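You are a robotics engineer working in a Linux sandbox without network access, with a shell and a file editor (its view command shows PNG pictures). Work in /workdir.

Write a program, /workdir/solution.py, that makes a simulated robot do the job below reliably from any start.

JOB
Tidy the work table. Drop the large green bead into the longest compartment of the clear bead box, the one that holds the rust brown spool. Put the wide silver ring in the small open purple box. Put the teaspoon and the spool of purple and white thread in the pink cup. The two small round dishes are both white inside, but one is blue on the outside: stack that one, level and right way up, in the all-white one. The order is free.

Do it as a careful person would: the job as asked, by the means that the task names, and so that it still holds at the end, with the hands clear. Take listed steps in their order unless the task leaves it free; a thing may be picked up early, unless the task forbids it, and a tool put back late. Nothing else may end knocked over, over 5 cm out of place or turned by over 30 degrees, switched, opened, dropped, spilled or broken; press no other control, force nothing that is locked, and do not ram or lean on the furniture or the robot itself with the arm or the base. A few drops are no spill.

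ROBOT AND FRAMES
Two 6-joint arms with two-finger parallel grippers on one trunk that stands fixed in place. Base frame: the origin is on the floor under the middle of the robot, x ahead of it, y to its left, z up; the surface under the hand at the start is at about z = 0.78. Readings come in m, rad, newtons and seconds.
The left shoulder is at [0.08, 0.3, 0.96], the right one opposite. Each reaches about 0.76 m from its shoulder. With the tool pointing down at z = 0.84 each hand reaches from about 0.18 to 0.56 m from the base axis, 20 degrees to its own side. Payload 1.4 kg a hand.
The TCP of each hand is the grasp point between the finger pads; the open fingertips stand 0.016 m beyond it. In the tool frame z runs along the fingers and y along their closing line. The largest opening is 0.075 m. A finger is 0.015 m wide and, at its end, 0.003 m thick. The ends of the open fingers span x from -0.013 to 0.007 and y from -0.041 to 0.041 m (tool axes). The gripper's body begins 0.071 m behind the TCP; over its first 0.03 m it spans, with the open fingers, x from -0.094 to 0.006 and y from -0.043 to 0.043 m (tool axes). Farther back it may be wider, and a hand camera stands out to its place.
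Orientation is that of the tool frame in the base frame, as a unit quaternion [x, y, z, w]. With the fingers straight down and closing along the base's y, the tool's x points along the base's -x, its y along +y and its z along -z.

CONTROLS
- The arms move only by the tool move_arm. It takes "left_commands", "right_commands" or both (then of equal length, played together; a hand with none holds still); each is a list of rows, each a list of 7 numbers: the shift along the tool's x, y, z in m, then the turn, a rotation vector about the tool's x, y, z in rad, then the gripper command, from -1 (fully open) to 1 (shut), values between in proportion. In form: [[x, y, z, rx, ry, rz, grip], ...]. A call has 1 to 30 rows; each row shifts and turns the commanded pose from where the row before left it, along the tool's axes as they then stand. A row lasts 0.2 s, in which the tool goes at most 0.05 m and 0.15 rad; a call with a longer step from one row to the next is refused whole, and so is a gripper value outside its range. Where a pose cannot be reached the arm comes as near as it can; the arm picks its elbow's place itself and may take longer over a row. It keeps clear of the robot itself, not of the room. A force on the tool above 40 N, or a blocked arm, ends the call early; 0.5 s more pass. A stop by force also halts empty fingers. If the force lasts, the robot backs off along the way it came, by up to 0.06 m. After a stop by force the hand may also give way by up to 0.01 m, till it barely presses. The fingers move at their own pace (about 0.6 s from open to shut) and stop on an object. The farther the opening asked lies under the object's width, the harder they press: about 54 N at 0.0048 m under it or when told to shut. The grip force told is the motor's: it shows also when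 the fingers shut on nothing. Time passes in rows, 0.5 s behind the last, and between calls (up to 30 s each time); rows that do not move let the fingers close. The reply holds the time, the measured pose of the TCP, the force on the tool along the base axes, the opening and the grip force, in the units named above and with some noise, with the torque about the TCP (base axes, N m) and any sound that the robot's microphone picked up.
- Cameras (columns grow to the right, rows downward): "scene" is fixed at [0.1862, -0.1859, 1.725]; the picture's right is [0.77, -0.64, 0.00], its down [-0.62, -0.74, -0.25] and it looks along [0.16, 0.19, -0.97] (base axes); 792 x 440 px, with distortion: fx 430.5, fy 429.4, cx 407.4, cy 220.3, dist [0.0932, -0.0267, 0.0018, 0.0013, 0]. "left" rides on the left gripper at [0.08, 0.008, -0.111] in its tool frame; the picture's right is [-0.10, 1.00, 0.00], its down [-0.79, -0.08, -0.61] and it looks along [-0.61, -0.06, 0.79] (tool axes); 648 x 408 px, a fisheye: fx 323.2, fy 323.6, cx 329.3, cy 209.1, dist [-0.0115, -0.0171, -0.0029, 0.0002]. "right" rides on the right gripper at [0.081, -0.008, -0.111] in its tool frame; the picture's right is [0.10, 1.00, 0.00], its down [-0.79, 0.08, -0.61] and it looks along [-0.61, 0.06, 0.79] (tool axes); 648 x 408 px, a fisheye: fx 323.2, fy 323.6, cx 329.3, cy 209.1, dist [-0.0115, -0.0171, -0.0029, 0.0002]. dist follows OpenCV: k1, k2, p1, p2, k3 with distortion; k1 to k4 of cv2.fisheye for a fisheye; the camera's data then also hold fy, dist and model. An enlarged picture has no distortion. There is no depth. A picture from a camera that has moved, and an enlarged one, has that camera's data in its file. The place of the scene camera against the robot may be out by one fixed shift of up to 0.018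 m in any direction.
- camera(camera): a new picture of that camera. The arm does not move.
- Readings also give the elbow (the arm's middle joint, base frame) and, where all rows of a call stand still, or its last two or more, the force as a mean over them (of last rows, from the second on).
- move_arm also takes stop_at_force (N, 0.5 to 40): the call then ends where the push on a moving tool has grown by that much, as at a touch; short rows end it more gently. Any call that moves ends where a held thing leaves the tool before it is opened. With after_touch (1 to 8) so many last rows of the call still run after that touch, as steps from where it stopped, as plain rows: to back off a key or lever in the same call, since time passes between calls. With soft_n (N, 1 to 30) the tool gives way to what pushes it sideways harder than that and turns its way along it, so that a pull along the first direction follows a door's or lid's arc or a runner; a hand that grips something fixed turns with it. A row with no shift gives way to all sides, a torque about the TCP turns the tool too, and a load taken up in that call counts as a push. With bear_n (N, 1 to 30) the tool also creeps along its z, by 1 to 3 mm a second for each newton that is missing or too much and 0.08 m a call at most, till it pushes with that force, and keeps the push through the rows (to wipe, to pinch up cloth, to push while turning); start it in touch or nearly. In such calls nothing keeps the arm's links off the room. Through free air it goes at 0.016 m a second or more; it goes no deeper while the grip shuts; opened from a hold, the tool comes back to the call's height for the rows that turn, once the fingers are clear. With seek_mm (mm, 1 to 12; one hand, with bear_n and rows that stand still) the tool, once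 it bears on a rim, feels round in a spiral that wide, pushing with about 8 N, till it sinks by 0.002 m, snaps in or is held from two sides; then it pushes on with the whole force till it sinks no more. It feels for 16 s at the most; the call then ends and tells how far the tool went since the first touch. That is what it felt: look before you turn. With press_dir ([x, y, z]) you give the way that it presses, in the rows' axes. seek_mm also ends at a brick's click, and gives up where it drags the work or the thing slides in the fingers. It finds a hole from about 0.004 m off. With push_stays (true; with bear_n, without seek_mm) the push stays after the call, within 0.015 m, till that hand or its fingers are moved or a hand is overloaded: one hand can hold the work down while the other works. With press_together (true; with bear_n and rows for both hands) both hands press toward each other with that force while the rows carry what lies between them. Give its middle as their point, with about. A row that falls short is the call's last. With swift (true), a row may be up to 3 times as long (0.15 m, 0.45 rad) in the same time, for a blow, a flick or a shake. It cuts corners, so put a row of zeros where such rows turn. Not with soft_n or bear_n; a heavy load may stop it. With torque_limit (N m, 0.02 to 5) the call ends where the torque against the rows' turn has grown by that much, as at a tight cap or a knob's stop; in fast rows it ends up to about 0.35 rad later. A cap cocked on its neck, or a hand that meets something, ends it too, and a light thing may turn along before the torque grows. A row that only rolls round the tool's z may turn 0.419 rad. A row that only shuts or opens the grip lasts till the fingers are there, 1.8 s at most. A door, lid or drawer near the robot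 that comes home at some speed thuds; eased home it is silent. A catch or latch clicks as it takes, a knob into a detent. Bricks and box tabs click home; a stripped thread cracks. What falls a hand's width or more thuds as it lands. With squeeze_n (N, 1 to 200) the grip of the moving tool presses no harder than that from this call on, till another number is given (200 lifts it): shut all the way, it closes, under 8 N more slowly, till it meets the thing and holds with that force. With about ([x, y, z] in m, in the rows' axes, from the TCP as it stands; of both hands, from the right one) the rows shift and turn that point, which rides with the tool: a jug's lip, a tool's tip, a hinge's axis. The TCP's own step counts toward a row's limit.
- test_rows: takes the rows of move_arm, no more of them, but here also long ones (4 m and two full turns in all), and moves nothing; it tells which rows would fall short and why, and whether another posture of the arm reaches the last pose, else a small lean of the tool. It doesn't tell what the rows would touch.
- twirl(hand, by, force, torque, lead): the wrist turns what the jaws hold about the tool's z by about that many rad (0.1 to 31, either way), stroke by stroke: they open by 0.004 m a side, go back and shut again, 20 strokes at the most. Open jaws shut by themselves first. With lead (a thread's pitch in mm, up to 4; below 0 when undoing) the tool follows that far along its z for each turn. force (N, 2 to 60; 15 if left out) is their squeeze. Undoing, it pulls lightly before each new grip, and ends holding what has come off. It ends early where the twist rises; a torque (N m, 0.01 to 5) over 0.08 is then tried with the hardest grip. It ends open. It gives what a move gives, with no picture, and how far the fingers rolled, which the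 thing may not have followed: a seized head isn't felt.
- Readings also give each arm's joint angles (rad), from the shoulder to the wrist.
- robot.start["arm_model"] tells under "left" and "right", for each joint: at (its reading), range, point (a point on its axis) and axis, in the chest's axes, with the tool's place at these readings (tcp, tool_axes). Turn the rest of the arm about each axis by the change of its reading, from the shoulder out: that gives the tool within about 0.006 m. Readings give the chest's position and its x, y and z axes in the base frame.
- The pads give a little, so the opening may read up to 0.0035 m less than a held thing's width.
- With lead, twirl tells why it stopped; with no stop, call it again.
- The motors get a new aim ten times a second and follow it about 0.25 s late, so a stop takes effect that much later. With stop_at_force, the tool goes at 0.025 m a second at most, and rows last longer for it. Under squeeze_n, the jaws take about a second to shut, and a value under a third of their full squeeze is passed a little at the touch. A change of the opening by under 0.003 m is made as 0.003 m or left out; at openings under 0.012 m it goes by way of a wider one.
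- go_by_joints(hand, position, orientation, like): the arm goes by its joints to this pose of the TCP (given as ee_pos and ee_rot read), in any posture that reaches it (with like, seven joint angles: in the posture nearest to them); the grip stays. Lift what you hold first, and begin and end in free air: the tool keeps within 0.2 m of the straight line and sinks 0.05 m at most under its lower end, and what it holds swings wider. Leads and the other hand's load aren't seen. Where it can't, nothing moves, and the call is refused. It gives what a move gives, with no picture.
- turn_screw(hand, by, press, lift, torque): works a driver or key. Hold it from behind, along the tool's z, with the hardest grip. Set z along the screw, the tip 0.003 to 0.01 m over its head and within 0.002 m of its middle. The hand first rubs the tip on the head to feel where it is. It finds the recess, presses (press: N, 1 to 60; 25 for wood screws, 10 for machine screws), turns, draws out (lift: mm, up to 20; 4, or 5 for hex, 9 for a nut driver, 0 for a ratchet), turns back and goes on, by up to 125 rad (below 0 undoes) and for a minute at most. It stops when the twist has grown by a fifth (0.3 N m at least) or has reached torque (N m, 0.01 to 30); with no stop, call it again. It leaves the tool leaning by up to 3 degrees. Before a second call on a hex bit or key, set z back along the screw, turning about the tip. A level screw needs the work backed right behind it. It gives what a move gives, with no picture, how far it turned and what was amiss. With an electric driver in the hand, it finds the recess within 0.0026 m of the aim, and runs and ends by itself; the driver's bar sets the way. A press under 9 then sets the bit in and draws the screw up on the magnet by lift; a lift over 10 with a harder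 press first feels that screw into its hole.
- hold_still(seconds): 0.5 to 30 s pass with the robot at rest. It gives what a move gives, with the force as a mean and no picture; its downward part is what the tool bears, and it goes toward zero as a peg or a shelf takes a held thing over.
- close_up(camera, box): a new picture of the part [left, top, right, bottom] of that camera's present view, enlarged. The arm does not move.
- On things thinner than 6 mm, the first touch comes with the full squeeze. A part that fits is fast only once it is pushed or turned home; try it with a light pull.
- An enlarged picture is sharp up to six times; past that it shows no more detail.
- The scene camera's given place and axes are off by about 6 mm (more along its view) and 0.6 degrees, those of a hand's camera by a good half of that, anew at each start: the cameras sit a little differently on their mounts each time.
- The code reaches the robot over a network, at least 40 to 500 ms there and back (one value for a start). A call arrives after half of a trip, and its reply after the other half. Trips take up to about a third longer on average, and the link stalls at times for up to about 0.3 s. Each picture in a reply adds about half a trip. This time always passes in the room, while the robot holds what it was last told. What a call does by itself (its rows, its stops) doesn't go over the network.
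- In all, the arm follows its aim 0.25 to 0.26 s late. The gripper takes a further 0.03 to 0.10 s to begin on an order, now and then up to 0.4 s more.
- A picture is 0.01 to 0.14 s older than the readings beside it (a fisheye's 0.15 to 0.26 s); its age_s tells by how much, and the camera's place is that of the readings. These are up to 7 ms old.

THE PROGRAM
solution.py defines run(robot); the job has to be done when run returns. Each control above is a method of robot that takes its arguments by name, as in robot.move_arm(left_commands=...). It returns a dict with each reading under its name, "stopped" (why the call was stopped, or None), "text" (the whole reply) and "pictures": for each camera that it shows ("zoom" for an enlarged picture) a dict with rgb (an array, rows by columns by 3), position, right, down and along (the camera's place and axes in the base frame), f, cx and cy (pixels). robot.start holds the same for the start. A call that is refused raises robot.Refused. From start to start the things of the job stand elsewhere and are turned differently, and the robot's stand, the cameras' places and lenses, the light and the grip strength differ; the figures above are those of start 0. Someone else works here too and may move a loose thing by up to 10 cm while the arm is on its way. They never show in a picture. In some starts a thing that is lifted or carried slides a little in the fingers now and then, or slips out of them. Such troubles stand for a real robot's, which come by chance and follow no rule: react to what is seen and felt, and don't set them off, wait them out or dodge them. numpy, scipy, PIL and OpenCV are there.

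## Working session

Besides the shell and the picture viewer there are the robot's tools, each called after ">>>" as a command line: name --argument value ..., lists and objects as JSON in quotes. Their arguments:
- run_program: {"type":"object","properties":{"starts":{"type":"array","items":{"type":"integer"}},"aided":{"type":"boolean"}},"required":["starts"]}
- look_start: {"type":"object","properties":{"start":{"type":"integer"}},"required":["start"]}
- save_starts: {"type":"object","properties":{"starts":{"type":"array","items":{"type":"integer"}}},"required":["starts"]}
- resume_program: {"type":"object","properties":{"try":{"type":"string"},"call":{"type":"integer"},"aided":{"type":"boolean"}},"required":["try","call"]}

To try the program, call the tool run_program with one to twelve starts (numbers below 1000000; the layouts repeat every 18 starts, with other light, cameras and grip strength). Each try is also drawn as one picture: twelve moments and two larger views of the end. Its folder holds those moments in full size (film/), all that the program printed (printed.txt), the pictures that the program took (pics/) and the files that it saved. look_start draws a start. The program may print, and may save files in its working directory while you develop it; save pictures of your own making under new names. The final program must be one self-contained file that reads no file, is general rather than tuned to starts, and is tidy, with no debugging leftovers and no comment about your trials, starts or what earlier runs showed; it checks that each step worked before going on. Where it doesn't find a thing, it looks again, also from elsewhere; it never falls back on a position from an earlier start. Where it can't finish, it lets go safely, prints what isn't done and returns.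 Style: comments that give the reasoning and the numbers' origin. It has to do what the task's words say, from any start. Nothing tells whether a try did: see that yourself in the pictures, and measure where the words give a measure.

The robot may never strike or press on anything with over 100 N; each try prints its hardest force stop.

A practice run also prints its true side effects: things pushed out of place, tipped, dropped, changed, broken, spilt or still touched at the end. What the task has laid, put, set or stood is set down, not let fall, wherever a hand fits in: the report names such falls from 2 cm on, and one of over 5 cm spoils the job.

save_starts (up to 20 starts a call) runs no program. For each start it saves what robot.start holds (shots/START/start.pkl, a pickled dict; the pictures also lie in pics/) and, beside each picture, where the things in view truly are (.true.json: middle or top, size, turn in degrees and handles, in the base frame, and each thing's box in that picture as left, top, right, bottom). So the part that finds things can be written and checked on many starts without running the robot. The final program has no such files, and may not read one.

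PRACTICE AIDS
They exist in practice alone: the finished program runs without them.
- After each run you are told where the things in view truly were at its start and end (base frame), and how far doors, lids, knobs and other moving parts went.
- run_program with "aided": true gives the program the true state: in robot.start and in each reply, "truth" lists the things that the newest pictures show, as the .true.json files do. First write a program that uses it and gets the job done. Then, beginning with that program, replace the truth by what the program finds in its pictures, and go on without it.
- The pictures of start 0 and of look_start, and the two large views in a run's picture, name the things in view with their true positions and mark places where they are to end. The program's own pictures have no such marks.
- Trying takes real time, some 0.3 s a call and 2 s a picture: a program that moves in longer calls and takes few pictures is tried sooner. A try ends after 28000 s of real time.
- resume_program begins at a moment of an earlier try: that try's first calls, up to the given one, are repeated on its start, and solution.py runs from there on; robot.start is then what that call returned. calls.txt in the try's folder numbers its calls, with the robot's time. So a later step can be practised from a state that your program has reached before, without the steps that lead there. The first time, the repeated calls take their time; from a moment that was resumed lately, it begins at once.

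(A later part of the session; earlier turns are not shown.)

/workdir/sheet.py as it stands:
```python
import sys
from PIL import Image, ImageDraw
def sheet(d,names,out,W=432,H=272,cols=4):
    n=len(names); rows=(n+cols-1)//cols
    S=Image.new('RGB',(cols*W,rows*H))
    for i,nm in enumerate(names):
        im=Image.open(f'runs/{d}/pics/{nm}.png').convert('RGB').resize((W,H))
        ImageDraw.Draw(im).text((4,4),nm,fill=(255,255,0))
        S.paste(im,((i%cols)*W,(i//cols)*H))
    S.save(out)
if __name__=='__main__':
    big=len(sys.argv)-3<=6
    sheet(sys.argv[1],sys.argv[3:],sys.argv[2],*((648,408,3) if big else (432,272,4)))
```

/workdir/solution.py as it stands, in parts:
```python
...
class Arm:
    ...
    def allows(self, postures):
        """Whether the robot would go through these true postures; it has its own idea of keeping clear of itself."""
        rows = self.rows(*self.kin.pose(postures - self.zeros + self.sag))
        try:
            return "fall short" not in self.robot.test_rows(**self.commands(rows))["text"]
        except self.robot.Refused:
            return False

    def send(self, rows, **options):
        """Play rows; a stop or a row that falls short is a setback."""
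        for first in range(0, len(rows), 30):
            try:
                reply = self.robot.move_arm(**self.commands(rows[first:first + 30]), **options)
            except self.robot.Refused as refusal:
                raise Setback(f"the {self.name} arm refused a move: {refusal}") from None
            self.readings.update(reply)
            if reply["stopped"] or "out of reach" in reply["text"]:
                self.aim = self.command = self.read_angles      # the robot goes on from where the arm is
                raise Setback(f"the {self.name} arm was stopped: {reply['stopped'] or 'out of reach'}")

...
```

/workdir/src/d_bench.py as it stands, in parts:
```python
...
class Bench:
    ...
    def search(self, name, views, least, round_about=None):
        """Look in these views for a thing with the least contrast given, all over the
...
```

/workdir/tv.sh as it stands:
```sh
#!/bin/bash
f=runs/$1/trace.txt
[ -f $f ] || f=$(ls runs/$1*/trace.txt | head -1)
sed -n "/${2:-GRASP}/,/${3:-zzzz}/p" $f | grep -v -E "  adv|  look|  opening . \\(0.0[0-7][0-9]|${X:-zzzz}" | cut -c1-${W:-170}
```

```bash
cd /workdir && W=200 X=zzzz; sed -n '/GRASP spoon/,$p' runs/040_start314/trace.txt | cut -c1-190 | head -70; echo ------; ./tv.sh 040_start313 "GRASP blue" "GRASP spool"; echo -----; ./tv.sh 040_start323 "GRASP bead" "GRASP ring"
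```

```text
205 p55 384.8 GRASP spoon -17 left [0.484 0.006 0.798] h-21 t14 camz+94 cpu0
206 p55 386.3   opening l (0.028,) 0.0279 0.0 [0.2478 0.5196 0.9803]
209 p56 390.8   look l (-0.1 0.7 -1.0)
209 p56 390.8 follow_up True spoon [ 0.455 -0.009  0.787] c0.74 s0.46 err(0.9 -0.6 0.2) 0
211 p56 395.3   adv l (1.5 -1.1 0.4) lead (-0.5 3.2 -4.3) z0.8336 F [-8.  6.  0.]
212 p57 395.3   look l (-0.5 0.7 -1.1)
212 p57 395.3 follow_up True spoon [ 0.454 -0.009  0.787] c0.62 s0.48 err(0.1 -0.8 0.2) 0
213 p57 397.3   adv l (-0.6 -0.3 -1.8) lead (3.0 0.4 0.5) z0.8357 F [-4.  2.  0.]
214 p57 399.5   adv l (-0.2 -0.1 -0.4) lead (-0.4 2.1 -7.3) z0.8083 F [-2.  2.  2.]
217 p57 403.2   adv l (1.1 -0.9 -2.6) lead (3.5 0.4 -7.3) z0.8006 F [ 3. -2.  4.]
218 p57 405.7   opening l (0.0, 25) 0.0015 24.8 [0.4866 0.0031 0.8011]
219 p57 406.9   opening l (0.028,) 0.0275 0.0 [0.4868 0.003  0.8011]
226 p57 419.4   adv l (-0.6 -0.2 0.1) lead (1.2 0.3 -1.8) z0.8338 F [-3.  2.  1.]
227 p58 419.4   look l (-0.1 1.4 -1.4)
227 p58 419.4 follow_up False spoon [ 0.454 -0.009  0.787] c0.62 s0.48 err(1.1 -10.8 0.2) 17
227 p58 419.4 SETBACK in take the spoon is not where it was
233 p59 430.9   look r (1.3 -1.6 0.1)
236 p60 434.1   look r (0.8 -1.0 -0.6)
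236 p60 434.1 cup fallen? False
236 p60 434.1 find_again spoon
241 p61 444.2   look r (-1.1 0.3 -0.7)
244 p62 448.5   look r (0.2 -0.5 -0.8)
244 p62 448.5 found True spoon [0.455 0.002 0.787] c0.77 s1.00 err(2.2 0.5 0.2) -0
246 p62 455.0 GRASP spoon -18 left [0.486 0.008 0.798] h-38 t14 camz+94 cpu0
247 p62 456.4   opening l (0.028,) 0.0275 0.0 [0.2498 0.5225 0.9824]
250 p63 460.9   look l (0.4 0.9 -1.2)
250 p63 460.9 follow_up True spoon [0.454 0.002 0.787] c0.76 s0.44 err(0.8 0.2 0.2) -0
252 p63 465.4   adv l (-0.3 0.0 -1.4) lead (2.3 -0.9 4.3) z0.8353 F [-1.  0. -1.]
253 p64 465.4   look l (-0.2 0.8 -1.7)
253 p64 465.4 follow_up True spoon [0.454 0.002 0.787] c0.66 s0.47 err(0.6 0.3 0.2) -0
254 p64 467.5   adv l (-0.2 -1.1 1.1) lead (1.5 1.7 -0.1) z0.8329 F [ 4. -2.  0.]
256 p64 470.8   adv l (0.5 -0.1 1.8) lead (1.7 1.6 0.7) z0.8061 F [ 1. -1. -1.]
259 p64 474.9   adv l (-0.1 -0.1 -1.4) lead (-0.5 2.6 -4.2) z0.7994 F [ 1. -1.  2.]
260 p64 476.9   opening l (0.0, 25) 0.0066 42.5 [0.4835 0.0085 0.7986]
261 p64 479.5 PLACE spoon -6 [ 0.474 -0.214  0.901] h-59 t85 camz-70 low0.802 held (31.9 -0.1 6.3) [ 0.98 -0.   -0.17] [-0.17 -0.17 -0.97] c0.00 open 0.0066 (0.6 -0.9 1.3) 1
266 p66 486.1   look l (0.0 0.0 0.0)
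269 p67 489.6   look r (-0.7 -2.6 -0.1)
270 p67 489.6 follow_up True cup [ 0.457 -0.186  0.817] c0.85 s0.77 err(1.7 -1.8 -0.5)
270 p67 489.6 PLACE spoon -7 [ 0.473 -0.214  0.901] h-59 t85 camz-70 low0.802 held (31.9 -0.1 6.3) [ 0.98 -0.   -0.17] [-0.17 -0.17 -0.97] c0.00 open 0.0066 (2.6 -2.8 4.1) 6
274 p67 496.2   adv l (0.3 -0.6 3.4) lead (2.4 -0.3 13.0) z0.9903 F [ 1. -2. -2.]
276 p67 499.5   adv l (-0.6 -0.8 -1.3) lead (1.6 -1.1 19.6) z0.9951 F [-2.  3. -2.]
279 p69 501.7   look l (0.0 0.0 0.0)
280 p70 501.7   look r (-0.7 -2.4 -0.1)
280 p70 501.7 PLACE spoon -7 [ 0.473 -0.214  0.901] h-59 t84 camz-70 low0.802 held (31.9 -0.1 6.3) [ 0.98 -0.   -0.17] [-0.17 -0.17 -0.97] c0.00 open 0.0066 (2.6 -2.6 5.0) 6
281 p70 505.0   adv l (0.3 -0.1 -0.3) lead (1.6 -2.7 -1.5) z0.9941 F [-3.  4. -0.]
284 p70 509.1   adv l (0.9 1.1 -1.2) lead (1.0 -0.9 5.1) z0.9949 F [ 2. -1. -0.]
287 p72 511.4   look l (0.0 0.0 0.0)
288 p73 511.4   look r (-0.6 -2.2 -0.0)
288 p73 511.4 HOLD moved 2.2 turn 0.2 spoon [ 0.483 -0.234  0.961] c0.85 s0.63 err(1.2 -1.5 3.5) 6 tilt 76 75
288 p73 511.4 PLACE spoon -6 [ 0.474 -0.215  0.903] h-59 t84 camz-70 low0.802 held (34.0 -0.1 5.7) [ 0.99 -0.   -0.17] [-0.17 -0.17 -0.97] c0.00 open 0.0066 (1.2 -1.5 3.5) 6
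289 p73 514.3   adv l (-0.1 -0.2 -0.6) lead (3.5 -0.5 7.3) z0.9964 F [-3.  3. -2.]
291 p73 517.7   adv l (-0.7 0.3 -1.6) lead (2.3 0.9 10.6) z0.9654 F [ 6. -8. -1.]
294 p75 519.9   look l (0.0 0.0 0.0)
295 p76 519.9   look r (-0.8 -2.1 -0.0)
295 p76 519.9 HOLD moved 2.6 turn 1.3 spoon [ 0.485 -0.234  0.928] c0.81 s0.76 err(3.1 -1.3 3.2) 6 tilt 74 75
295 p76 519.9 PLACE spoon -7 [ 0.473 -0.214  0.904] h-59 t86 camz-72 low0.802 held (34.9 -0.1 6.4) [ 0.98 -0.   -0.19] [-0.19 -0.17 -0.97] c0.00 open 0.0066 (3.1 -1.3 3.2) 6
298 p76 525.1   adv l (0.6 -0.4 1.6) lead (2.6 -0.9 -3.0) z0.9631 F [-4.  4.  1.]
301 p76 529.5   adv l (0.0 -0.8 2.5) lead (3.9 -1.1 9.0) z0.9522 F [-1.  2. -1.]
302 p76 531.9   adv l (0.2 1.6 1.2) lead (3.2 0.5 -7.1) z0.9289 F [ 0. -1.  2.]
303 p76 534.1   adv l (0.1 0.4 -0.3) lead (2.7 1.6 -6.1) z0.9039 F [-1.  1.  1.]
304 p77 534.1 RELEASE spoon [ 0.475 -0.218  0.869] c0.00 s0.00 err(4.6 -1.5 1.7) 6 low0.802 tilt 76
305 p77 535.7   opening l (0.0156,) 0.0156 0.1 [ 0.4729 -0.214   0.9044]
308 p78 540.2   look r (-0.6 -1.8 -0.0)
308 p78 540.2 follow_up True cup [ 0.456 -0.186  0.817] c0.83 s0.76 err(1.4 -2.0 -0.5)
308 p78 540.2 DONE spoon True spoon [ 0.472 -0.214  0.85 ] c0.00 s0.00 err(2.3 3.2 0.5) -2
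------
125 p38 217.7 GRASP blue dish 11 right [ 0.699 -0.088  0.824] h7 t48 camz+74 cpu0
126 p38 219.0   opening r (0.02,) 0.0204 0.1 [ 0.2524 -0.5122  0.9802]
129 p39 223.1 follow_up True blue dish [ 0.754 -0.085  0.828] c0.92 s1.00 err(-3.6 -0.3 14.0)
132 p40 227.1 follow_up True blue dish [ 0.754 -0.086  0.827] c0.89 s0.92 err(-4.1 -0.8 12.7)
137 p40 234.2   opening r (0.0, 45) 0.0115 42.0 [ 0.698  -0.0879  0.8262]
138 p40 237.0 PLACE blue dish 6 [ 0.438 -0.227  0.815] h0 t48 camz+74 low0.794 held (-5.2 40.4 41.1) [-0.13  0.66  0.74] [-0.    0.74 -0.67] c0.00 open 0.0115 (-1.8 -2.2 
141 p41 240.4 HOLD moved 9.5 turn 5.4 blue dish [ 0.489 -0.232  0.898] c0.78 s0.00 err(-5.5 0.0 15.2) tilt 6 5
141 p41 240.4 follow_up True white dish [ 0.495 -0.233  0.792] c0.94 s1.00 err(-1.6 -1.0 0.0)
141 p41 240.4 PLACE blue dish 2 [ 0.439 -0.229  0.815] h-2 t52 camz+63 low0.794 held (-4.0 36.5 42.9) [-0.13  0.6   0.79] [-0.06  0.79 -0.61] c0.00 open 0.0104 (-5.5 0.0 
146 p42 247.4 HOLD moved 2.4 turn 0.3 blue dish [ 0.498 -0.233  0.843] c0.72 s0.00 err(-4.4 -0.6 14.0) tilt 0 0
146 p42 247.4 PLACE blue dish 4 [ 0.438 -0.229  0.817] h-2 t52 camz+64 low0.794 held (-4.3 35.8 45.0) [-0.13  0.6   0.79] [-0.05  0.79 -0.61] c0.00 open 0.0104 (-4.4 -0.6
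151 p43 253.6 RELEASE blue dish [ 0.496 -0.232  0.82 ] c0.00 s0.00 err(-5.4 0.7 11.8) low0.796 tilt 0
153 p43 256.8 NO WAY right [ 0.509 -0.284  0.895] h20 t38 camz+112
153 p43 256.8 NO WAY right [ 0.526 -0.276  0.895] h39 t38 camz+112
153 p43 256.8 NO WAY right [ 0.539 -0.263  0.895] h60 t38 camz+112
153 p43 256.8 NO WAY right [ 0.546 -0.247  0.895] h79 t38 camz+112
153 p43 256.8 NO WAY right [ 0.503 -0.207  0.905] h0 t37 camz+63
153 p43 256.8 NO WAY right [ 0.494 -0.206  0.905] h19 t38 camz+63
153 p43 256.8 NO WAY right [ 0.511 -0.212  0.905] h-20 t38 camz+63
153 p43 256.8 NO WAY right [ 0.485 -0.209  0.905] h39 t38 camz+63
153 p43 256.8 NO WAY right [ 0.486 -0.173  0.891] h19 t25 camz+71
153 p43 256.8 NO WAY right [ 0.507 -0.173  0.891] h0 t25 camz+71
153 p43 256.8 NO WAY right [ 0.466 -0.287  0.891] h-39 t25 camz+71
153 p43 256.8 NO WAY right [ 0.527 -0.181  0.891] h-20 t24 camz+71
153 p43 256.8 DONE blue dish False blue dish [ 0.499 -0.232  0.825] c0.00 s0.00 err(-2.0 1.0 22.2)
153 p43 256.8 NO WAY right [ 0.248 -0.506  0.983] h135 t4 camz+116
153 p43 256.8 NO WAY right [ 0.248 -0.506  0.983] h135 t4 camz+116
156 p43 264.7 find_again blue dish
162 p45 272.6 found True blue dish [ 0.5   -0.234  0.815] c0.76 s1.00 err(-0.9 -1.3 12.4)
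168 p47 279.7 DONE blue dish True blue dish [ 0.501 -0.235  0.815] c0.87 s0.00 err(-0.5 -1.7 11.8)
170 p47 283.6 GRASP spool -20 right [ 0.506 -0.029  0.806] h-11 t22 camz+76 cpu1
-----
 48 p22  92.5 GRASP bead -14 left [0.552 0.216 0.798] h-29 t23 camz+69 cpu2
 52 p23 125.7 follow_up True bead [0.557 0.214 0.787] c0.98 s1.00 err(-0.3 -0.3 0.0)
 56 p24 131.6 follow_up True bead [0.516 0.176 0.787] c0.98 s1.00 err(-0.6 -0.7 0.0)
 56 p24 131.6 SETBACK in take the bead is not where it was
 59 p24 139.1 find_again bead
 65 p26 149.5 found True bead [0.516 0.177 0.787] c0.98 s1.00 err(-0.9 -0.4 0.0)
 67 p26 155.0 GRASP bead -14 left [0.516 0.174 0.797] h0 t0 camz+111 cpu2
 71 p27 161.9 follow_up True bead [0.516 0.177 0.787] c0.98 s1.00 err(-1.0 -0.1 0.0)
 75 p28 168.0 follow_up True bead [0.516 0.176 0.787] c0.94 s1.00 err(-1.0 -0.7 0.0)
 83 p28 181.0   opening l (0.0, 25) 0.0173 21.1 [0.5152 0.1735 0.7963]
 84 p28 183.6 PLACE bead -19 [0.749 0.055 0.863] h-15 t70 camz-27 low0.854 held (-2.8 0.0 9.3) [-0. -1.  0.] [ 0.  0. -1.] c0.00 open 0.0173 (-0.3 0.4 0.7)
 89 p30 191.0 follow_up True bead box [0.759 0.099 0.784] c0.70 s1.00 err(-1.3 -1.5 -2.0) -0
 89 p30 191.0 PLACE bead -20 [0.749 0.055 0.863] h-15 t70 camz-27 low0.854 held (-2.8 -0.0 9.3) [-0. -1.  0.] [ 0.  0. -1.] c0.00 open 0.0173 (0.3 -1.7 3.3)
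 95 p32 200.1 PLACE bead -19 [0.749 0.055 0.863] h-15 t70 camz-27 low0.854 held (-2.8 -0.0 9.3) [-0. -1.  0.] [-0.  0. -1.] c0.00 open 0.0173 (1.4 0.1 3.6)
100 p33 207.8 RELEASE bead [0.759 0.053 0.866] c0.00 s0.00 err(1.4 0.1 3.5) low0.857 tilt 70
108 p35 224.1 follow_up True bead box [0.759 0.099 0.784] c0.70 s1.00 err(-1.3 -1.5 -2.0) -0
108 p35 224.1 DONE bead True bead [0.762 0.049 0.793] c0.27 s1.00 err(8.9 9.7 -2.0)
112 p35 236.0 GRASP ring -2 left [0.508 0.236 0.796] h0 t0 camz+111 cpu3
```

```bash
cd /workdir && ls runs/038_start313/pics/*.png | xargs -n1 basename | tr '\n' ' ' | cut -c 500-; echo; sed -n 215,378p runs/038_start313/calls.txt | cut -c1-90 | paste - - - - | sed 's/move_arm/mv/g;s/test_rows/t/g;s/camera/CAM/g'; sed -n 184,365p solution.py
```

```text
left.png 152_left.png 159_right.png 161_right.png 171_right.png 176_right.png 188_right.png 191_right.png 198_right.png 202_right.png 215_right.png 218_left.png 224_right.png 225_left.png 236_right.png 239_left.png 248_left.png 251_left.png 267_left.png 270_left.png 275_left.png 279_left.png 285_left.png 287_left.png 303_left.png 306_left.png 312_left.png 315_left.png 321_left.png 323_left.png 334_left.png 336_left.png 339_right.png 345_left.png 347_left.png 348_right.png 353_left.png 355_left.png 356_right.png 360_left.png 362_left.png 363_right.png 375_left.png 377_left.png 380_right.png 384_left.png 386_left.png 387_right.png 390_left.png 392_left.png 393_right.png 397_left.png 399_left.png 400_right.png 410_right.png 413_right.png 416_left.png 

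215 350.1 s mv	216 351.1 s mv	217 351.2 s CAM	218 352.8 s mv
219 354.6 s mv	220 355.8 s mv	221 356.8 s mv	222 357.8 s mv
223 359.6 s mv	224 362.1 s mv	225 363.3 s mv	226 364.3 s mv
227 365.5 s mv	228 365.7 s t	229 369.9 s mv	230 370.2 s t
231 373.8 s mv	232 373.9 s CAM	233 374.7 s t	234 376.5 s mv
235 376.6 s CAM	236 377.5 s t	237 380.7 s mv	238 381.0 s t
239 383.6 s mv	240 383.7 s CAM	241 384.5 s t	242 386.3 s mv
243 386.4 s CAM	244 387.4 s t	245 389.6 s mv	246 392.1 s mv
247 392.2 s t	248 396.4 s mv	249 396.5 s CAM	250 399.3 s mv
251 399.4 s CAM	252 401.0 s mv	253 402.9 s mv	254 404.1 s mv
255 405.1 s mv	256 406.1 s mv	257 407.9 s mv	258 410.0 s mv
259 411.2 s mv	260 412.3 s mv	261 413.5 s mv	262 413.6 s t
263 417.8 s mv	264 418.1 s t	265 421.7 s mv	266 421.8 s CAM
267 422.7 s t	268 424.5 s mv	269 424.6 s CAM	270 425.4 s t
271 428.6 s mv	272 428.9 s t	273 431.5 s mv	274 431.6 s CAM
275 432.5 s t	276 434.3 s mv	277 434.4 s CAM	278 435.3 s t
279 437.5 s mv	280 439.5 s mv	281 439.6 s t	282 443.8 s mv
283 443.9 s CAM	284 446.8 s mv	285 446.9 s CAM	286 448.7 s mv
287 450.5 s mv	288 451.7 s mv	289 452.7 s mv	290 453.7 s mv
291 455.6 s mv	292 458.0 s mv	293 458.2 s t	294 462.4 s mv
295 462.5 s CAM	296 464.3 s mv	297 464.4 s CAM	298 464.9 s t
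299 468.3 s mv	300 468.4 s CAM	301 469.0 s t	302 470.5 s mv
303 472.3 s mv	304 473.3 s mv	305 474.3 s mv	306 474.4 s CAM
307 476.2 s mv	308 476.3 s CAM	309 476.7 s CAM	310 478.4 s mv
311 480.0 s mv	312 481.0 s mv	313 481.1 s CAM	314 482.9 s mv
315 483.0 s CAM	316 483.4 s CAM	317 485.5 s mv	318 486.5 s mv
319 488.3 s mv	320 488.4 s CAM	321 490.1 s mv	322 490.2 s CAM
323 490.7 s CAM	324 493.3 s mv	325 494.5 s mv	326 496.1 s mv
327 497.1 s mv	328 498.8 s mv	329 500.0 s mv	330 500.1 s t
331 503.5 s mv	332 503.8 s t	333 507.4 s mv	334 507.5 s CAM
335 509.2 s mv	336 509.3 s CAM	337 509.9 s t	338 513.5 s mv
339 513.6 s CAM	340 514.3 s t	341 515.6 s mv	342 517.4 s mv
343 517.5 s CAM	344 519.2 s mv	345 519.3 s CAM	346 519.8 s CAM
347 521.4 s mv	348 523.0 s mv	349 523.1 s CAM	350 524.9 s mv
351 525.0 s CAM	352 525.4 s CAM	353 527.8 s mv	354 528.8 s mv
355 530.6 s mv	356 530.7 s CAM	357 532.5 s mv	358 532.6 s CAM
359 533.0 s CAM	360 534.8 s mv	361 536.0 s mv	362 537.8 s mv
363 539.8 s mv	364 540.8 s mv	365 541.9 s mv	366 544.3 s mv
367 546.1 s mv	368 546.2 s CAM	369 547.3 s t	370 549.5 s mv
371 549.6 s CAM	372 550.4 s t	373 552.8 s mv	374 552.9 s CAM
375 554.0 s t	376 557.8 s mv	377 558.0 s t	378 561.6 s mv
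class Arm:
    """One arm. Poses given to it and read from it are true ones: the readings
    with the joints' zero errors taken out."""

    def __init__(self, robot, name, readings):
        self.robot, self.name, self.readings = robot, name, readings
        self.sign = 1 if name == "left" else -1
        self.kin = Kinematics(robot.start["arm_model"][name],
                              np.array(robot.start["chest position"]), self.sign)
        self.offsets = np.zeros(6)  # true angles less read angles, on the whole
        self.play = np.zeros(6)     # what bending and backlash add to that just now
        self.grain = None           # the map of the table that tells the play
        self.mount = np.zeros(6)    # the camera's turn and shift on its mount, tool axes
        self.wood = None            # the table's colour in this hand's camera
        self.aim = self.read_angles  # where the joints are meant to be, as read
        self.sag = np.zeros(6)      # by how much the command has to lead them, friction apart
        self.command = self.aim     # the angles of the pose that was last commanded
        self.asked_opening = FULL_OPENING
        self.held = None            # the thing in the fingers, posed in tool axes
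        self.taken_at = None        # the pose in which it was taken, and how it was held then
        self.way_back = []          # while the hand is down among things: the TCPs it came by
        self.ahead = []             # the postures that it is about to go through
        self.shunned = []           # postures that have not served, each with what its like costs from now on

    @property
    def zeros(self):
        return self.offsets + self.play

    @property
    def read_angles(self):
        return np.array(self.readings[self.name + "_joint angles"])[Kinematics.JOINTS]

    @property
    def angles(self):
        return self.read_angles + self.zeros

    @property
    def intended(self):
        return self.aim + self.zeros

    @property
    def pose(self):
        return self.kin.pose(self.angles)

    @property
    def miss(self):
        """From the TCP to where it is meant to be."""
        return self.kin.pose(self.intended)[0] - self.pose[0]

    @property
    def held_up(self):
        """Whether it misses by more than friction leaves once that has been made good."""
        return np.linalg.norm(self.miss) > 0.007

    @property
    def opening(self):
        return self.readings[self.name + "_opening"]

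    def carried(self):
        return self.held.out_of(*self.pose)

    def slack(self, q):
        return np.minimum(self.kin.slack(q), self.kin.slack(q - self.zeros))

    def dislike(self, postures):
        return sum(np.where(np.abs(postures - posture).max(-1) < 0.2, cost, 0) for posture, cost in self.shunned)

    def rows(self, tcps, axes):
        """Rows that lead the commanded pose through these poses."""
        tcp, tool = self.kin.pose(self.command)
        tcps, axes = np.vstack([tcp, tcps]), np.concatenate([tool[None], axes])
        return (np.stack([np.diff(tcps, axis=0), turn_between(axes[:-1], axes[1:])], 1) @ axes[:-1]).reshape(-1, 6)

    def commands(self, rows):
        grip = float(np.clip(1 - 2 * self.asked_opening / FULL_OPENING, -1, 1))
        return {self.name + "_commands": [[*map(float, row), grip] for row in rows]}

    def allows(self, postures):
        """Whether the robot would go through these true postures; it has its own idea of keeping clear of itself."""
        rows = self.rows(*self.kin.pose(postures - self.zeros + self.sag))
        try:
            return "fall short" not in self.robot.test_rows(**self.commands(rows))["text"]
        except self.robot.Refused:
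            return False

    def send(self, rows, **options):
        """Play rows; a stop or a row that falls short is a setback."""
        for first in range(0, len(rows), 30):
            try:
                reply = self.robot.move_arm(**self.commands(rows[first:first + 30]), **options)
            except self.robot.Refused as refusal:
                raise Setback(f"the {self.name} arm refused a move: {refusal}") from None
            self.readings.update(reply)
            if reply["stopped"] or "out of reach" in reply["text"]:
                self.aim = self.command = self.read_angles      # the robot goes on from where the arm is
                raise Setback(f"the {self.name} arm was stopped: {reply['stopped'] or 'out of reach'}")

    def follow(self, path, speed=0.2, push=0.03):
        """Go through a row of true postures. The command leads each joint by its sag, and by
        its friction the way it has to turn. What is then missing is added to the sag, but
        push at most, since each millimetre of it presses a newton on anything in the way."""
        path = path - self.zeros
        last_leg = path[-1] - (self.read_angles if len(path) < 12 else path[-10])
        friction = TRAILING * [1, np.hypot(*(self.kin.pose(path[-1])[0] - self.kin.base)[:2]), 1, 1, 1, 1]
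        trail = friction * np.clip(last_leg / 0.004, -1, 1)
        commanded = np.vstack([self.command, path + self.sag + trail])
        self.send([*self.rows(*paced(*self.kin.pose(commanded), speed)), STILL])    # the still row lets the arm arrive
        self.aim, self.command = path[-1], commanded[-1]
        missing = self.aim - self.read_angles
        # A joint that was not asked to turn tells of its sag only if friction cannot explain the miss.
        unexplained = missing + trail - np.clip(missing + trail, -friction, friction)
        change = 0.8 * np.where(np.abs(last_leg) > 0.004, missing, unexplained)
        size = np.linalg.norm(self.kin.pose(self.aim + change)[0] - self.kin.pose(self.aim)[0])
        self.sag = self.sag + change * min(1, push / (size + 1e-9))

    def slide(self, tcp, axes=None, speed=0.06, push=0.008):
        """Go straight to a nearby pose."""
        start, start_axes = self.kin.pose(self.intended)
        swing = np.zeros(3) if axes is None else turn_between(start_axes, axes)
        count = int(max(np.linalg.norm(tcp - start) / 0.01, np.linalg.norm(swing) / 0.05)) + 2
        part = np.linspace(0, 1, count)[:, None]
        path = self.kin.solve(start + part * (tcp - start), turn(part * swing) @ start_axes)
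        if self.slack(path[1:]).min() < min(-0.03, self.slack(self.intended)):
            raise Setback(f"the {self.name} arm cannot reach along its way")
        self.follow(path, speed, push)

    def advance(self, tcp, axes, speed=0.05):
        """Go on to a pose down among the things. Friction leaves the TCP up to a centimetre off, which
        is made good; False if it stays off, since then something is in the way."""
        self.way_back.append(self.kin.pose(self.intended)[0])
        self.slide(tcp, axes, speed, 0.004)
        for close_enough in (0.002, 0.002, 0.004):
            if close_enough < np.linalg.norm(self.miss) < 0.012:
                self.follow(self.intended[None], push=0.003)
        return not self.held_up

    def come_out(self):
        while self.way_back:
            self.slide(self.way_back[-1])
            self.way_back.pop()

    def set_opening(self, opening, squeeze=200):
        self.asked_opening = opening
        self.send([STILL], squeeze_n=squeeze)

    def look(self):
        """A picture, placed by the table's grain. If that is not found in it, the hand may not have been at rest."""
        for pause in ([], [STILL] * 4):
            self.send(pause)
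            view = View(self, self.robot.camera(camera=self.name)["pictures"][self.name])
            if self.grain is None or self.grain.locate(view):
                break
        self.play = view.play
        return view


def paced(tcps, axes, speed):
    """One pose for each row of a move at about speed (m/s) from the first of these poses through the rest."""
    shifts, turns = np.diff(tcps, axis=0), turn_between(axes[:-1], axes[1:])
    # A row lasts 0.2 s and may turn by 0.15 rad; slow moves turn slowly too.
    cost = np.maximum(np.linalg.norm(shifts, axis=1) / (0.2 * speed), np.linalg.norm(turns, axis=1) / min(0.14, speed))
    marks = np.concatenate([[0], np.cumsum(cost + 1e-9)])
    steps = np.ones(int(np.ceil(marks[-1])) + (marks[-1] > 2))
    if marks[-1] > 2:               # half steps at both ends keep the soft arm from swinging
        steps[[0, -1]] = 0.5
    at = np.interp(np.cumsum(steps) / steps.sum() * marks[-1], marks, np.arange(len(marks)))
    k = np.minimum(at.astype(int), len(shifts) - 1)
    return tcps[k] + (at - k)[:, None] * shifts[k], turn((at - k)[:, None] * turns[k]) @ axes[k]


def joint_path(start, end):
    return np.linspace(start, end, int(np.abs(end - start).max() / 0.03) + 2)


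# ------------------------------------------------------------------ seeing

# Tints of the things, as View.tint_and_light gives them; several where shade changes them.
TINTS = {
    "wood": [(0.0, 0.0)], "grey": [(-0.13, 0.18)], "green": [(-0.62, -0.15), (-0.45, -0.08)],
    "pink": [(0.12, 0.31), (0.21, 0.24)], "mat": [(0.40, 0.53)], "rust": [(0.44, 0.11), (0.55, 0.0)],
    "purple": [(0.06, 0.66), (0.16, 0.87), (0.16, 0.60)], "thread": [(-0.08, 0.42), (-0.07, 0.54)],
    "navy": [(-0.5, 0.58), (-0.35, 0.45)], "yellow": [(0.1, -0.4), (0.25, -0.6)]}
```

View /workdir/runs/038_start313/film.png

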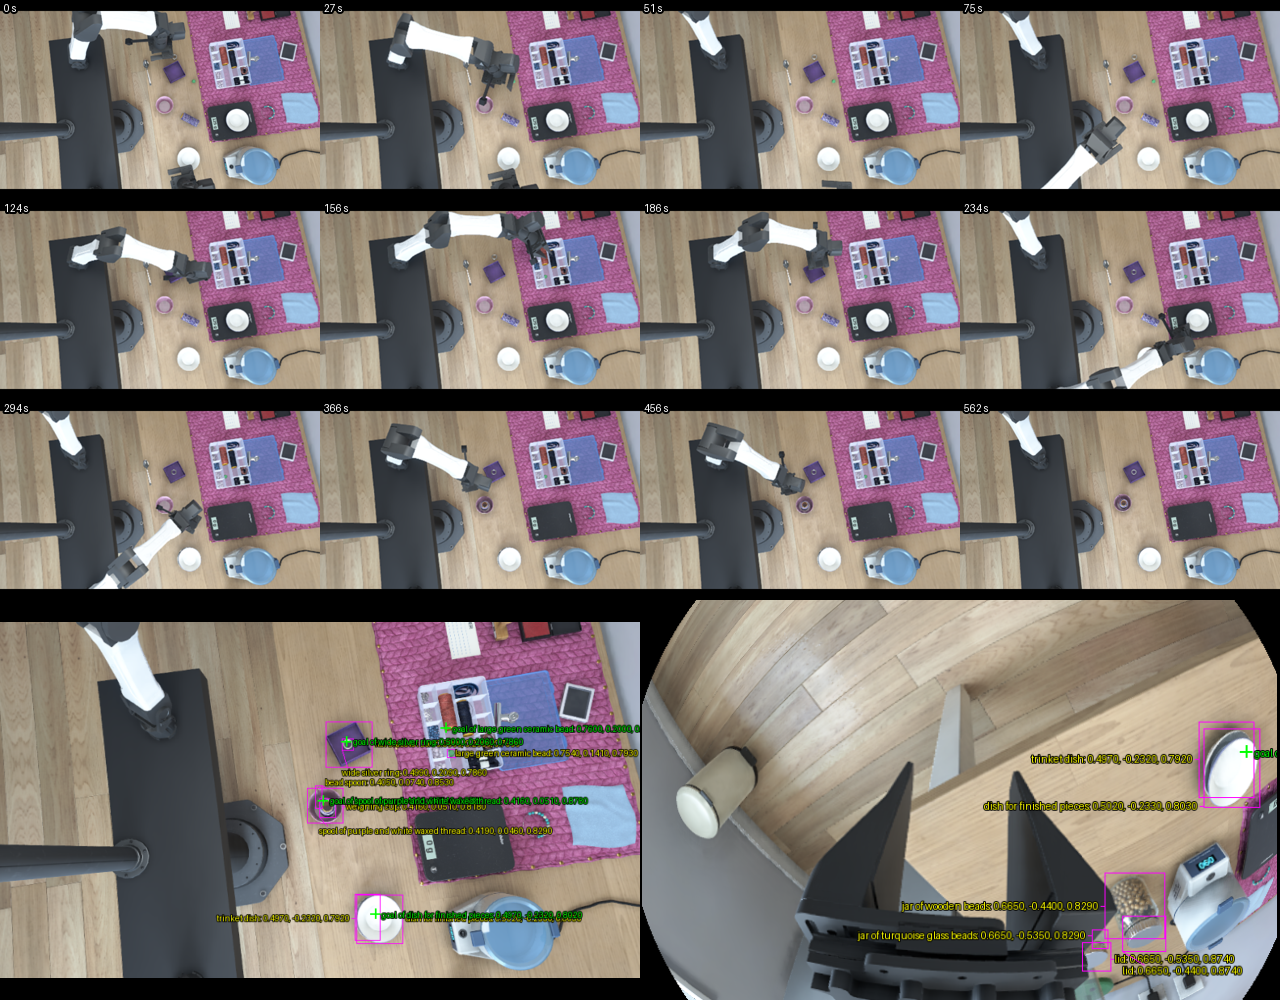

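```bash
cd /workdir && python3 sheet.py 038_start313 /tmp/s1.png 251_left 275_left 279_left 287_left 312_left 315_left 323_left 334_left 339_right 348_right 356_right 363_right 380_right 387_right 393_right 400_right; sed -n 1275,1483p solution.py
```

```text
    # ---- keeping clear

    def distance(self, points, skip=(), give=0.0):
        """From points to the nearest thing or clutter, or to the table and the scale, which count
        as lower by give. Farther than 0.05 m is not told apart."""
        nearest = np.minimum(points[..., 2] + give - TABLE, 0.1)
        if self.scale is not None:
            above = points[..., 2] - self.scale.middle[2]
            # Its tare key, which no finger may touch, is 18 mm across and sits 22 mm from both edges in a corner.
            off_key = np.linalg.norm(self.scale.beyond_edges(points) + 0.022, axis=-1) - 0.017
            nearest = np.min([nearest, np.maximum(above + give, self.scale.beside(points)),
                              np.maximum(above - 0.004, off_key)], 0)
        low = points[..., 2] < TABLE + CLUTTER_HEIGHT + 0.07
        points = points[low]
        some = map_coordinates(self.clutter, ((points - [*REACH_LOW, TABLE]) / VOXEL).T, order=1, mode="nearest")
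        for thing in self.things.values():
            if thing.name not in skip:
                near = ((points - thing.middle) ** 2).sum(1) < (thing.shape.radius + 0.07) ** 2
                some[near] = np.minimum(some[near], thing.distance(points[near]))
        nearest[low] = np.minimum(nearest[low], some)
        return nearest

    def clearances(self, arm, postures, opening, skip=()):
        """For each posture the room round the fingers (which may just touch the table), and round the rest."""
        tcps, axes = arm.kin.pose(postures)
        fingers = self.distance(in_base(tcps, axes, both_fingers(opening)), skip, 0.01).min(1)
        balls, radii = arm_balls(arm, postures)
        room = self.distance(balls, skip)
        room[:, :len(HAND_BALLS)] = np.minimum(room, TRUNK(balls))[:, :len(HAND_BALLS)]
        theirs, their_radii = claimed_balls(self.other(arm))
        apart = (cdist(balls.reshape(-1, 3), theirs) - their_radii).min(1).reshape(room.shape) - 0.04
        fingers_apart = (cdist(tcps, theirs) - their_radii).min(1) - 0.05
        return fingers, np.minimum((np.minimum(room, apart) - radii).min(1), fingers_apart)

    def load_clearance(self, arm, held, postures, skip=()):
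        points = in_base(*arm.kin.pose(postures), held.at(held.shape.points))
        return self.distance(points, skip).min(1)

    def shortfall(self, arm, path):
        """By how much a path comes nearer to anything than it should."""
        tcps = arm.kin.pose(path)[0]
        # An empty hand passes 0.1 m over the table, and so over whatever may have been moved unseen.
        below = self.load_clearance(arm, arm.held, path) if arm.held else tcps[:, 2] - TIP - TABLE - 0.075
        room = np.array([*self.clearances(arm, path, arm.opening), below])
        # The soft arm cuts corners by a centimetre or two; the ends have the room they have.
        way = np.cumsum(np.linalg.norm(np.diff(tcps, axis=0, prepend=tcps[:1]), axis=1))
        wanted = np.minimum(0.025, np.minimum(room[:, :1] + 0.2 * way, room[:, -1:] + 0.2 * (way[-1] - way)) - 0.003)
        return max(0.0, (wanted - room).max())

    def travel(self, arm, goal, onward=()):
        """Go to a posture by the lowest way that keeps well clear of everything, provided
        that the robot would also go on through the postures onward. False if there is none."""
        def raised(q, part):        # toward a posture with the hand 0.27 m over the table
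            return q + part * (np.array([q[0], 0.35, 1.15, 1.1, q[4], q[5]]) - q)

        def drawn_in(q):            # the same nearer to the shoulder, where it passes the other arm
            return np.array([q[0], -0.1, 1.0, 1.2, np.pi / 2, q[5]])

        arm.come_out()
        start = arm.intended
        ways = [[start, raised(start, first), raised(goal, second), goal] for first, second in
                [(0, 0), (0.2, 0.2), (0.5, 0.1), (0.1, 0.5), (0.5, 0.5), (1, 0.4), (0.4, 1), (1, 1)]]
        ways.append([start, raised(start, 0.6), drawn_in(start), drawn_in(goal), raised(goal, 0.6), goal])
        paths = [np.concatenate([joint_path(a, b) for a, b in zip(stops, stops[1:])]) for stops in ways]
        for shortfall, k in sorted((self.shortfall(arm, path), k) for k, path in enumerate(paths)):
            marks = paths[k][np.linspace(0, len(paths[k]) - 1, 19).astype(int)]
            if shortfall < 0.015 and arm.allows(np.array([*marks, *onward])):
                arm.follow(paths[k], 0.15 if arm.held else 0.22)
                arm.ahead = list(onward)
                return True
        arm.shunned.append((goal, np.inf))
        return False

    def park(self, *arms):
        """Take these arms out of the way; the other one goes first if it bars the way."""
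        def parked(arm):
            goal = posture(arm, *PARKED)
            return np.abs(arm.intended - goal).max() < 0.05 or self.travel(arm, goal)

        for arm in arms:
            if not (parked(arm) or parked(self.other(arm)) and parked(arm)):
                arm.slide(arm.pose[0] + 0.04 * UP)
                if not parked(arm):
                    raise Setback(f"the {arm.name} arm finds no clear way back")

    # ---- looking again

    @property
    def free_to_look(self):
        """The arms that hold nothing, or nothing that hides much."""
        return [arm for arm in self.arms if not arm.held or arm.held.shape.radius < 0.02]

    def viewpoint(self, arm, point, elevation, not_along=()):
        """Score and posture for a look at a point from about this elevation, past the
        other hand, and from another side than the directions not_along."""
        heading, tilt, roll, aside, far = grid(rad(np.arange(-180, 180, 20)), rad([0, 12, 25, 38, 50]),
                                               rad(np.arange(-180, 180, 30)), [-0.4, 0, 0.4], [0.22, 0.3])
        axes = tool_axes(heading, tilt, roll)
        # Some 18 degrees under the picture's top edge the point is clear of the fingers.
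        ray = apply(axes, unit(np.stack([np.full_like(aside, -0.33), aside, np.ones_like(aside)], -1)))
        postures = arm.kin.solve(point - far[:, None] * ray - axes @ CAMERA_SEAT, axes)
        score = -10 * np.abs(np.arcsin(-ray[:, 2]) - elevation) - 15 * far - 2 * np.abs(aside)
        for direction in not_along:
            score -= 8 * np.maximum(unit(ray[:, :2]) @ unit(direction[:2] + 1e-9), 0) ** 2
        score -= 0.5 * np.nan_to_num(np.abs(postures - arm.intended)).max(1) + arm.dislike(postures)
        balls, radii = arm_balls(self.other(arm), self.other(arm).angles[None])
        on_sight_line = point - np.clip(ray @ (point - balls[0]).T, 0, far[:, None])[..., None] * ray[:, None]
        score -= 10 * (np.linalg.norm(on_sight_line - balls, axis=-1) < radii + 0.025).any(1)
        best = np.flatnonzero((arm.slack(postures) > 0.12) & np.isfinite(score))
        best = best[np.argsort(-score[best])[:600]]
        if len(best):
            fingers, rest = self.clearances(arm, postures[best], arm.opening)
            best = best[(fingers > 0.035) & (rest > 0.025) & (arm.kin.pose(postures[best])[0][:, 2] > TABLE + 0.11)]
        return (score[best[0]], postures[best[0]]) if len(best) else (-np.inf, None)

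    def look(self, arm):
        """A view without the pixels that the other hand's fingers may hide."""
        view, other = arm.look(), self.other(arm)
        tcp, axes = other.pose
        if np.linalg.norm(tcp - view.position) < 0.4 and view.sees(tcp[None, None]):
            view.clear &= ~view.covered([tcp + part @ axes.T for part in finger_slices(other.opening)])
        return view

    def look_at(self, point, elevation, arms, not_along=()):
        """A view of a point by the better placed of these arms, in a list; empty if none can get there."""
        for _ in range(4):
            plans = [(*self.viewpoint(arm, point, elevation, not_along), arm) for arm in arms]
            _, goal, arm = max(plans, key=lambda plan: plan[0])
            if goal is not None and self.travel(arm, goal):
                return [self.look(arm)]
        return []

    def look_round(self, point, elevations):
        """Views of a point by the free hands, each from another side. From the second on, yields all so far."""
        views = []
        for elevation in elevations:
            sides = [point - view.position for view in views[-2:] if np.linalg.norm((point - view.position)[:2]) > 0.08]
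            views = views + self.look_at(point, elevation, self.free_to_look, sides)
            if len(views) > 1:
                yield views

    def follow_up(self, name, views):
        """Bring a thing's place up to date from fresh views. False if they do not show it."""
        old = self.things[name]
        if name == "bead box":
            return rust_in_place(old, views)
        if name == "blue dish":
            return self.search_dish(views, [old]) or self.search(name, views, SURE, old.position)
        new = fit(old, views, old.level_ways, self.besides(name))
        if new.seen < 0.7:          # a part of it, such as the spoon's bowl, does not tell how it is turned
            new = fit(old, views, ANY_WAY[:2], self.besides(name))
        stayed = new.contrast > 0.25 and apart(old, new) < 0.005
        if new.seen > 0.4 and new.contrast > (FAIR if stayed else SURE):
            self.update(new)
            return True
        return stayed and new.seen > 0.15 or self.search(name, views, SURE, old.position)

    def in_sight(self, name, views):
        """Whether a hand that has come to a thing may go on. If its views do not show the thing, that is
        looked for and the hand has to come anew; found where it was, it is just hard to see from there."""
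        old, hard_to_see, self.hard_to_see = self.things[name], self.hard_to_see, None
        if self.follow_up(name, views) or name == hard_to_see:
            return True
        if not self.find_again(name):
            raise Setback(f"the {name} is nowhere to be seen")
        if apart(old, self.things[name]) < 0.02:
            self.hard_to_see = name
        return False

    def notice_changes(self, views):
        """Look about for the nearby things that these views do not show where they were."""
        hidden = {"bead box", *self.inside, self.inside.get("blue dish")}
        for name, thing in list(self.things.items()):
            if name not in hidden and max(view.sharpness(thing.middle) for view in views) > 0.3:
                if judged(thing, views, self.besides(name)).contrast < 0.3:
                    self.search(name, views, CERTAIN, thing.position)

    def cup_has_fallen(self):
        """Whether looks from two sides show the cup on its side: that shape then matches better, by 0.1 to 0.3."""
        last, best = self.things["cup"].position, {"cup": 0.0, "fallen cup": 0.0}
        for views, name in itertools.product(self.look_round(last, (1.4, 1.0)), best):
            for thing in candidates(name, views, *strayed_from(last), self.ground, self.besides("cup")):
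                best[name] = max(best[name], thing.match)
        return best["fallen cup"] > max(best["cup"] + 0.05, CERTAIN)

    def find_again(self, name):
        """Look for a thing from above where it was last, then from elsewhere, then all over the table."""
        self.park(*self.arms)
        views = []
        if name in self.things:
            last = self.things[name].middle
            last[2] = self.ground(last)
            for views in self.look_round(last, (1.4, 1.0, 1.0)):
                if (len(views) > 2 or name != "bead box") and self.search(name, views, 0.5, last):
                    return True
        for arm in self.free_to_look:
            self.park(self.other(arm))
            views += [self.look(arm) for pose in SURVEY[2::2] if self.travel(arm, posture(arm, *pose))]
            if views and self.search(name, views, 0.5):
                return True
        return False
# ------------------------------------------------------------------ the five jobs

HEADINGS = rad(np.arange(-180, 180, 15))
SLANTS = rad([-25, -10, 0, 8, 14, 20, 27, 34, 40])      # of the fingers along a long thing
LIFT = 0.07 * UP                    # enough for a dish that swings down in the fingers to come clear
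NO_PLACE = -1000.0                  # the score of a hold in which a thing cannot go into its goal
```

View /tmp/s1.png

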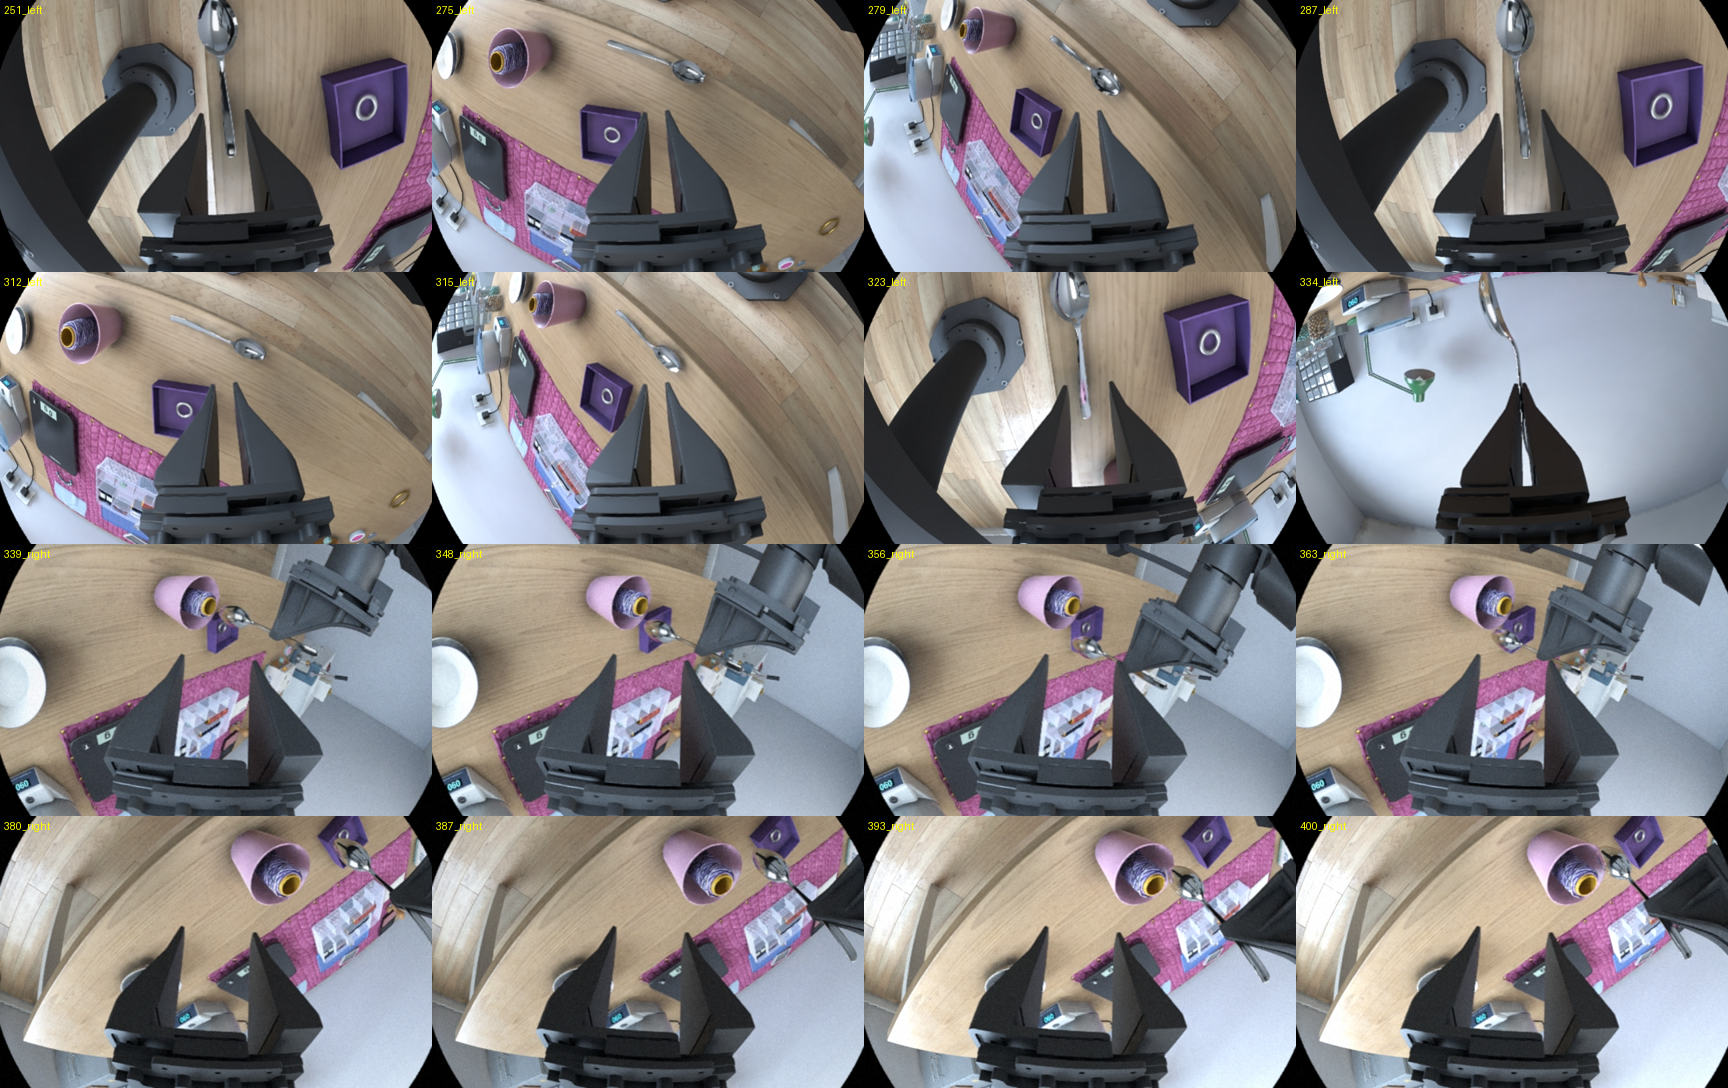

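```bash
cd /workdir && python3 - <<'E'
import glob,re,os
for f in sorted(glob.glob('runs/*/trace.txt')):
    L=open(f).read().split('\n'); out=[]; on=False
    for i,l in enumerate(L):
        if 'GRASP spoon' in l:
            on=True; m=re.search(r'GRASP spoon (\S+) (\S+) \[(.*?)\] (h\S+) (t\d+)',l)
            if m: z0=float(m.group(3).split()[2]); g=m.group(2)[0]+' '+m.group(5)
        elif 'GRASP' in l: on=False
        if on and 'opening' in l and '(0.0, 25)' in l:
            m=re.search(r'\(0.0, 25\) (\S+) (\S+) \[(.*?)\]',l); out.append('|%s dz%+.1f o%.1f'%(g,1000*(float(m.group(3).split()[2])-z0),1000*float(m.group(1))))
        if on and 'PLACE spoon' in l:
            o='%.1f'%(1000*float(re.search(r'open (\S+)',l).group(1)))
            if not out or not out[-1].endswith(o): out.append(o)
        if on and 'SETBACK' in l: out.append('!'+l.split('SETBACK in')[1][-28:])
    if out and int(f.split('/')[1][:3])>=25: print(f.split('/')[1],' '.join(out))
E
```

```text
Traceback (most recent call last):
  File "<stdin>", line 10, in <module>
NameError: name 'g' is not defined
```

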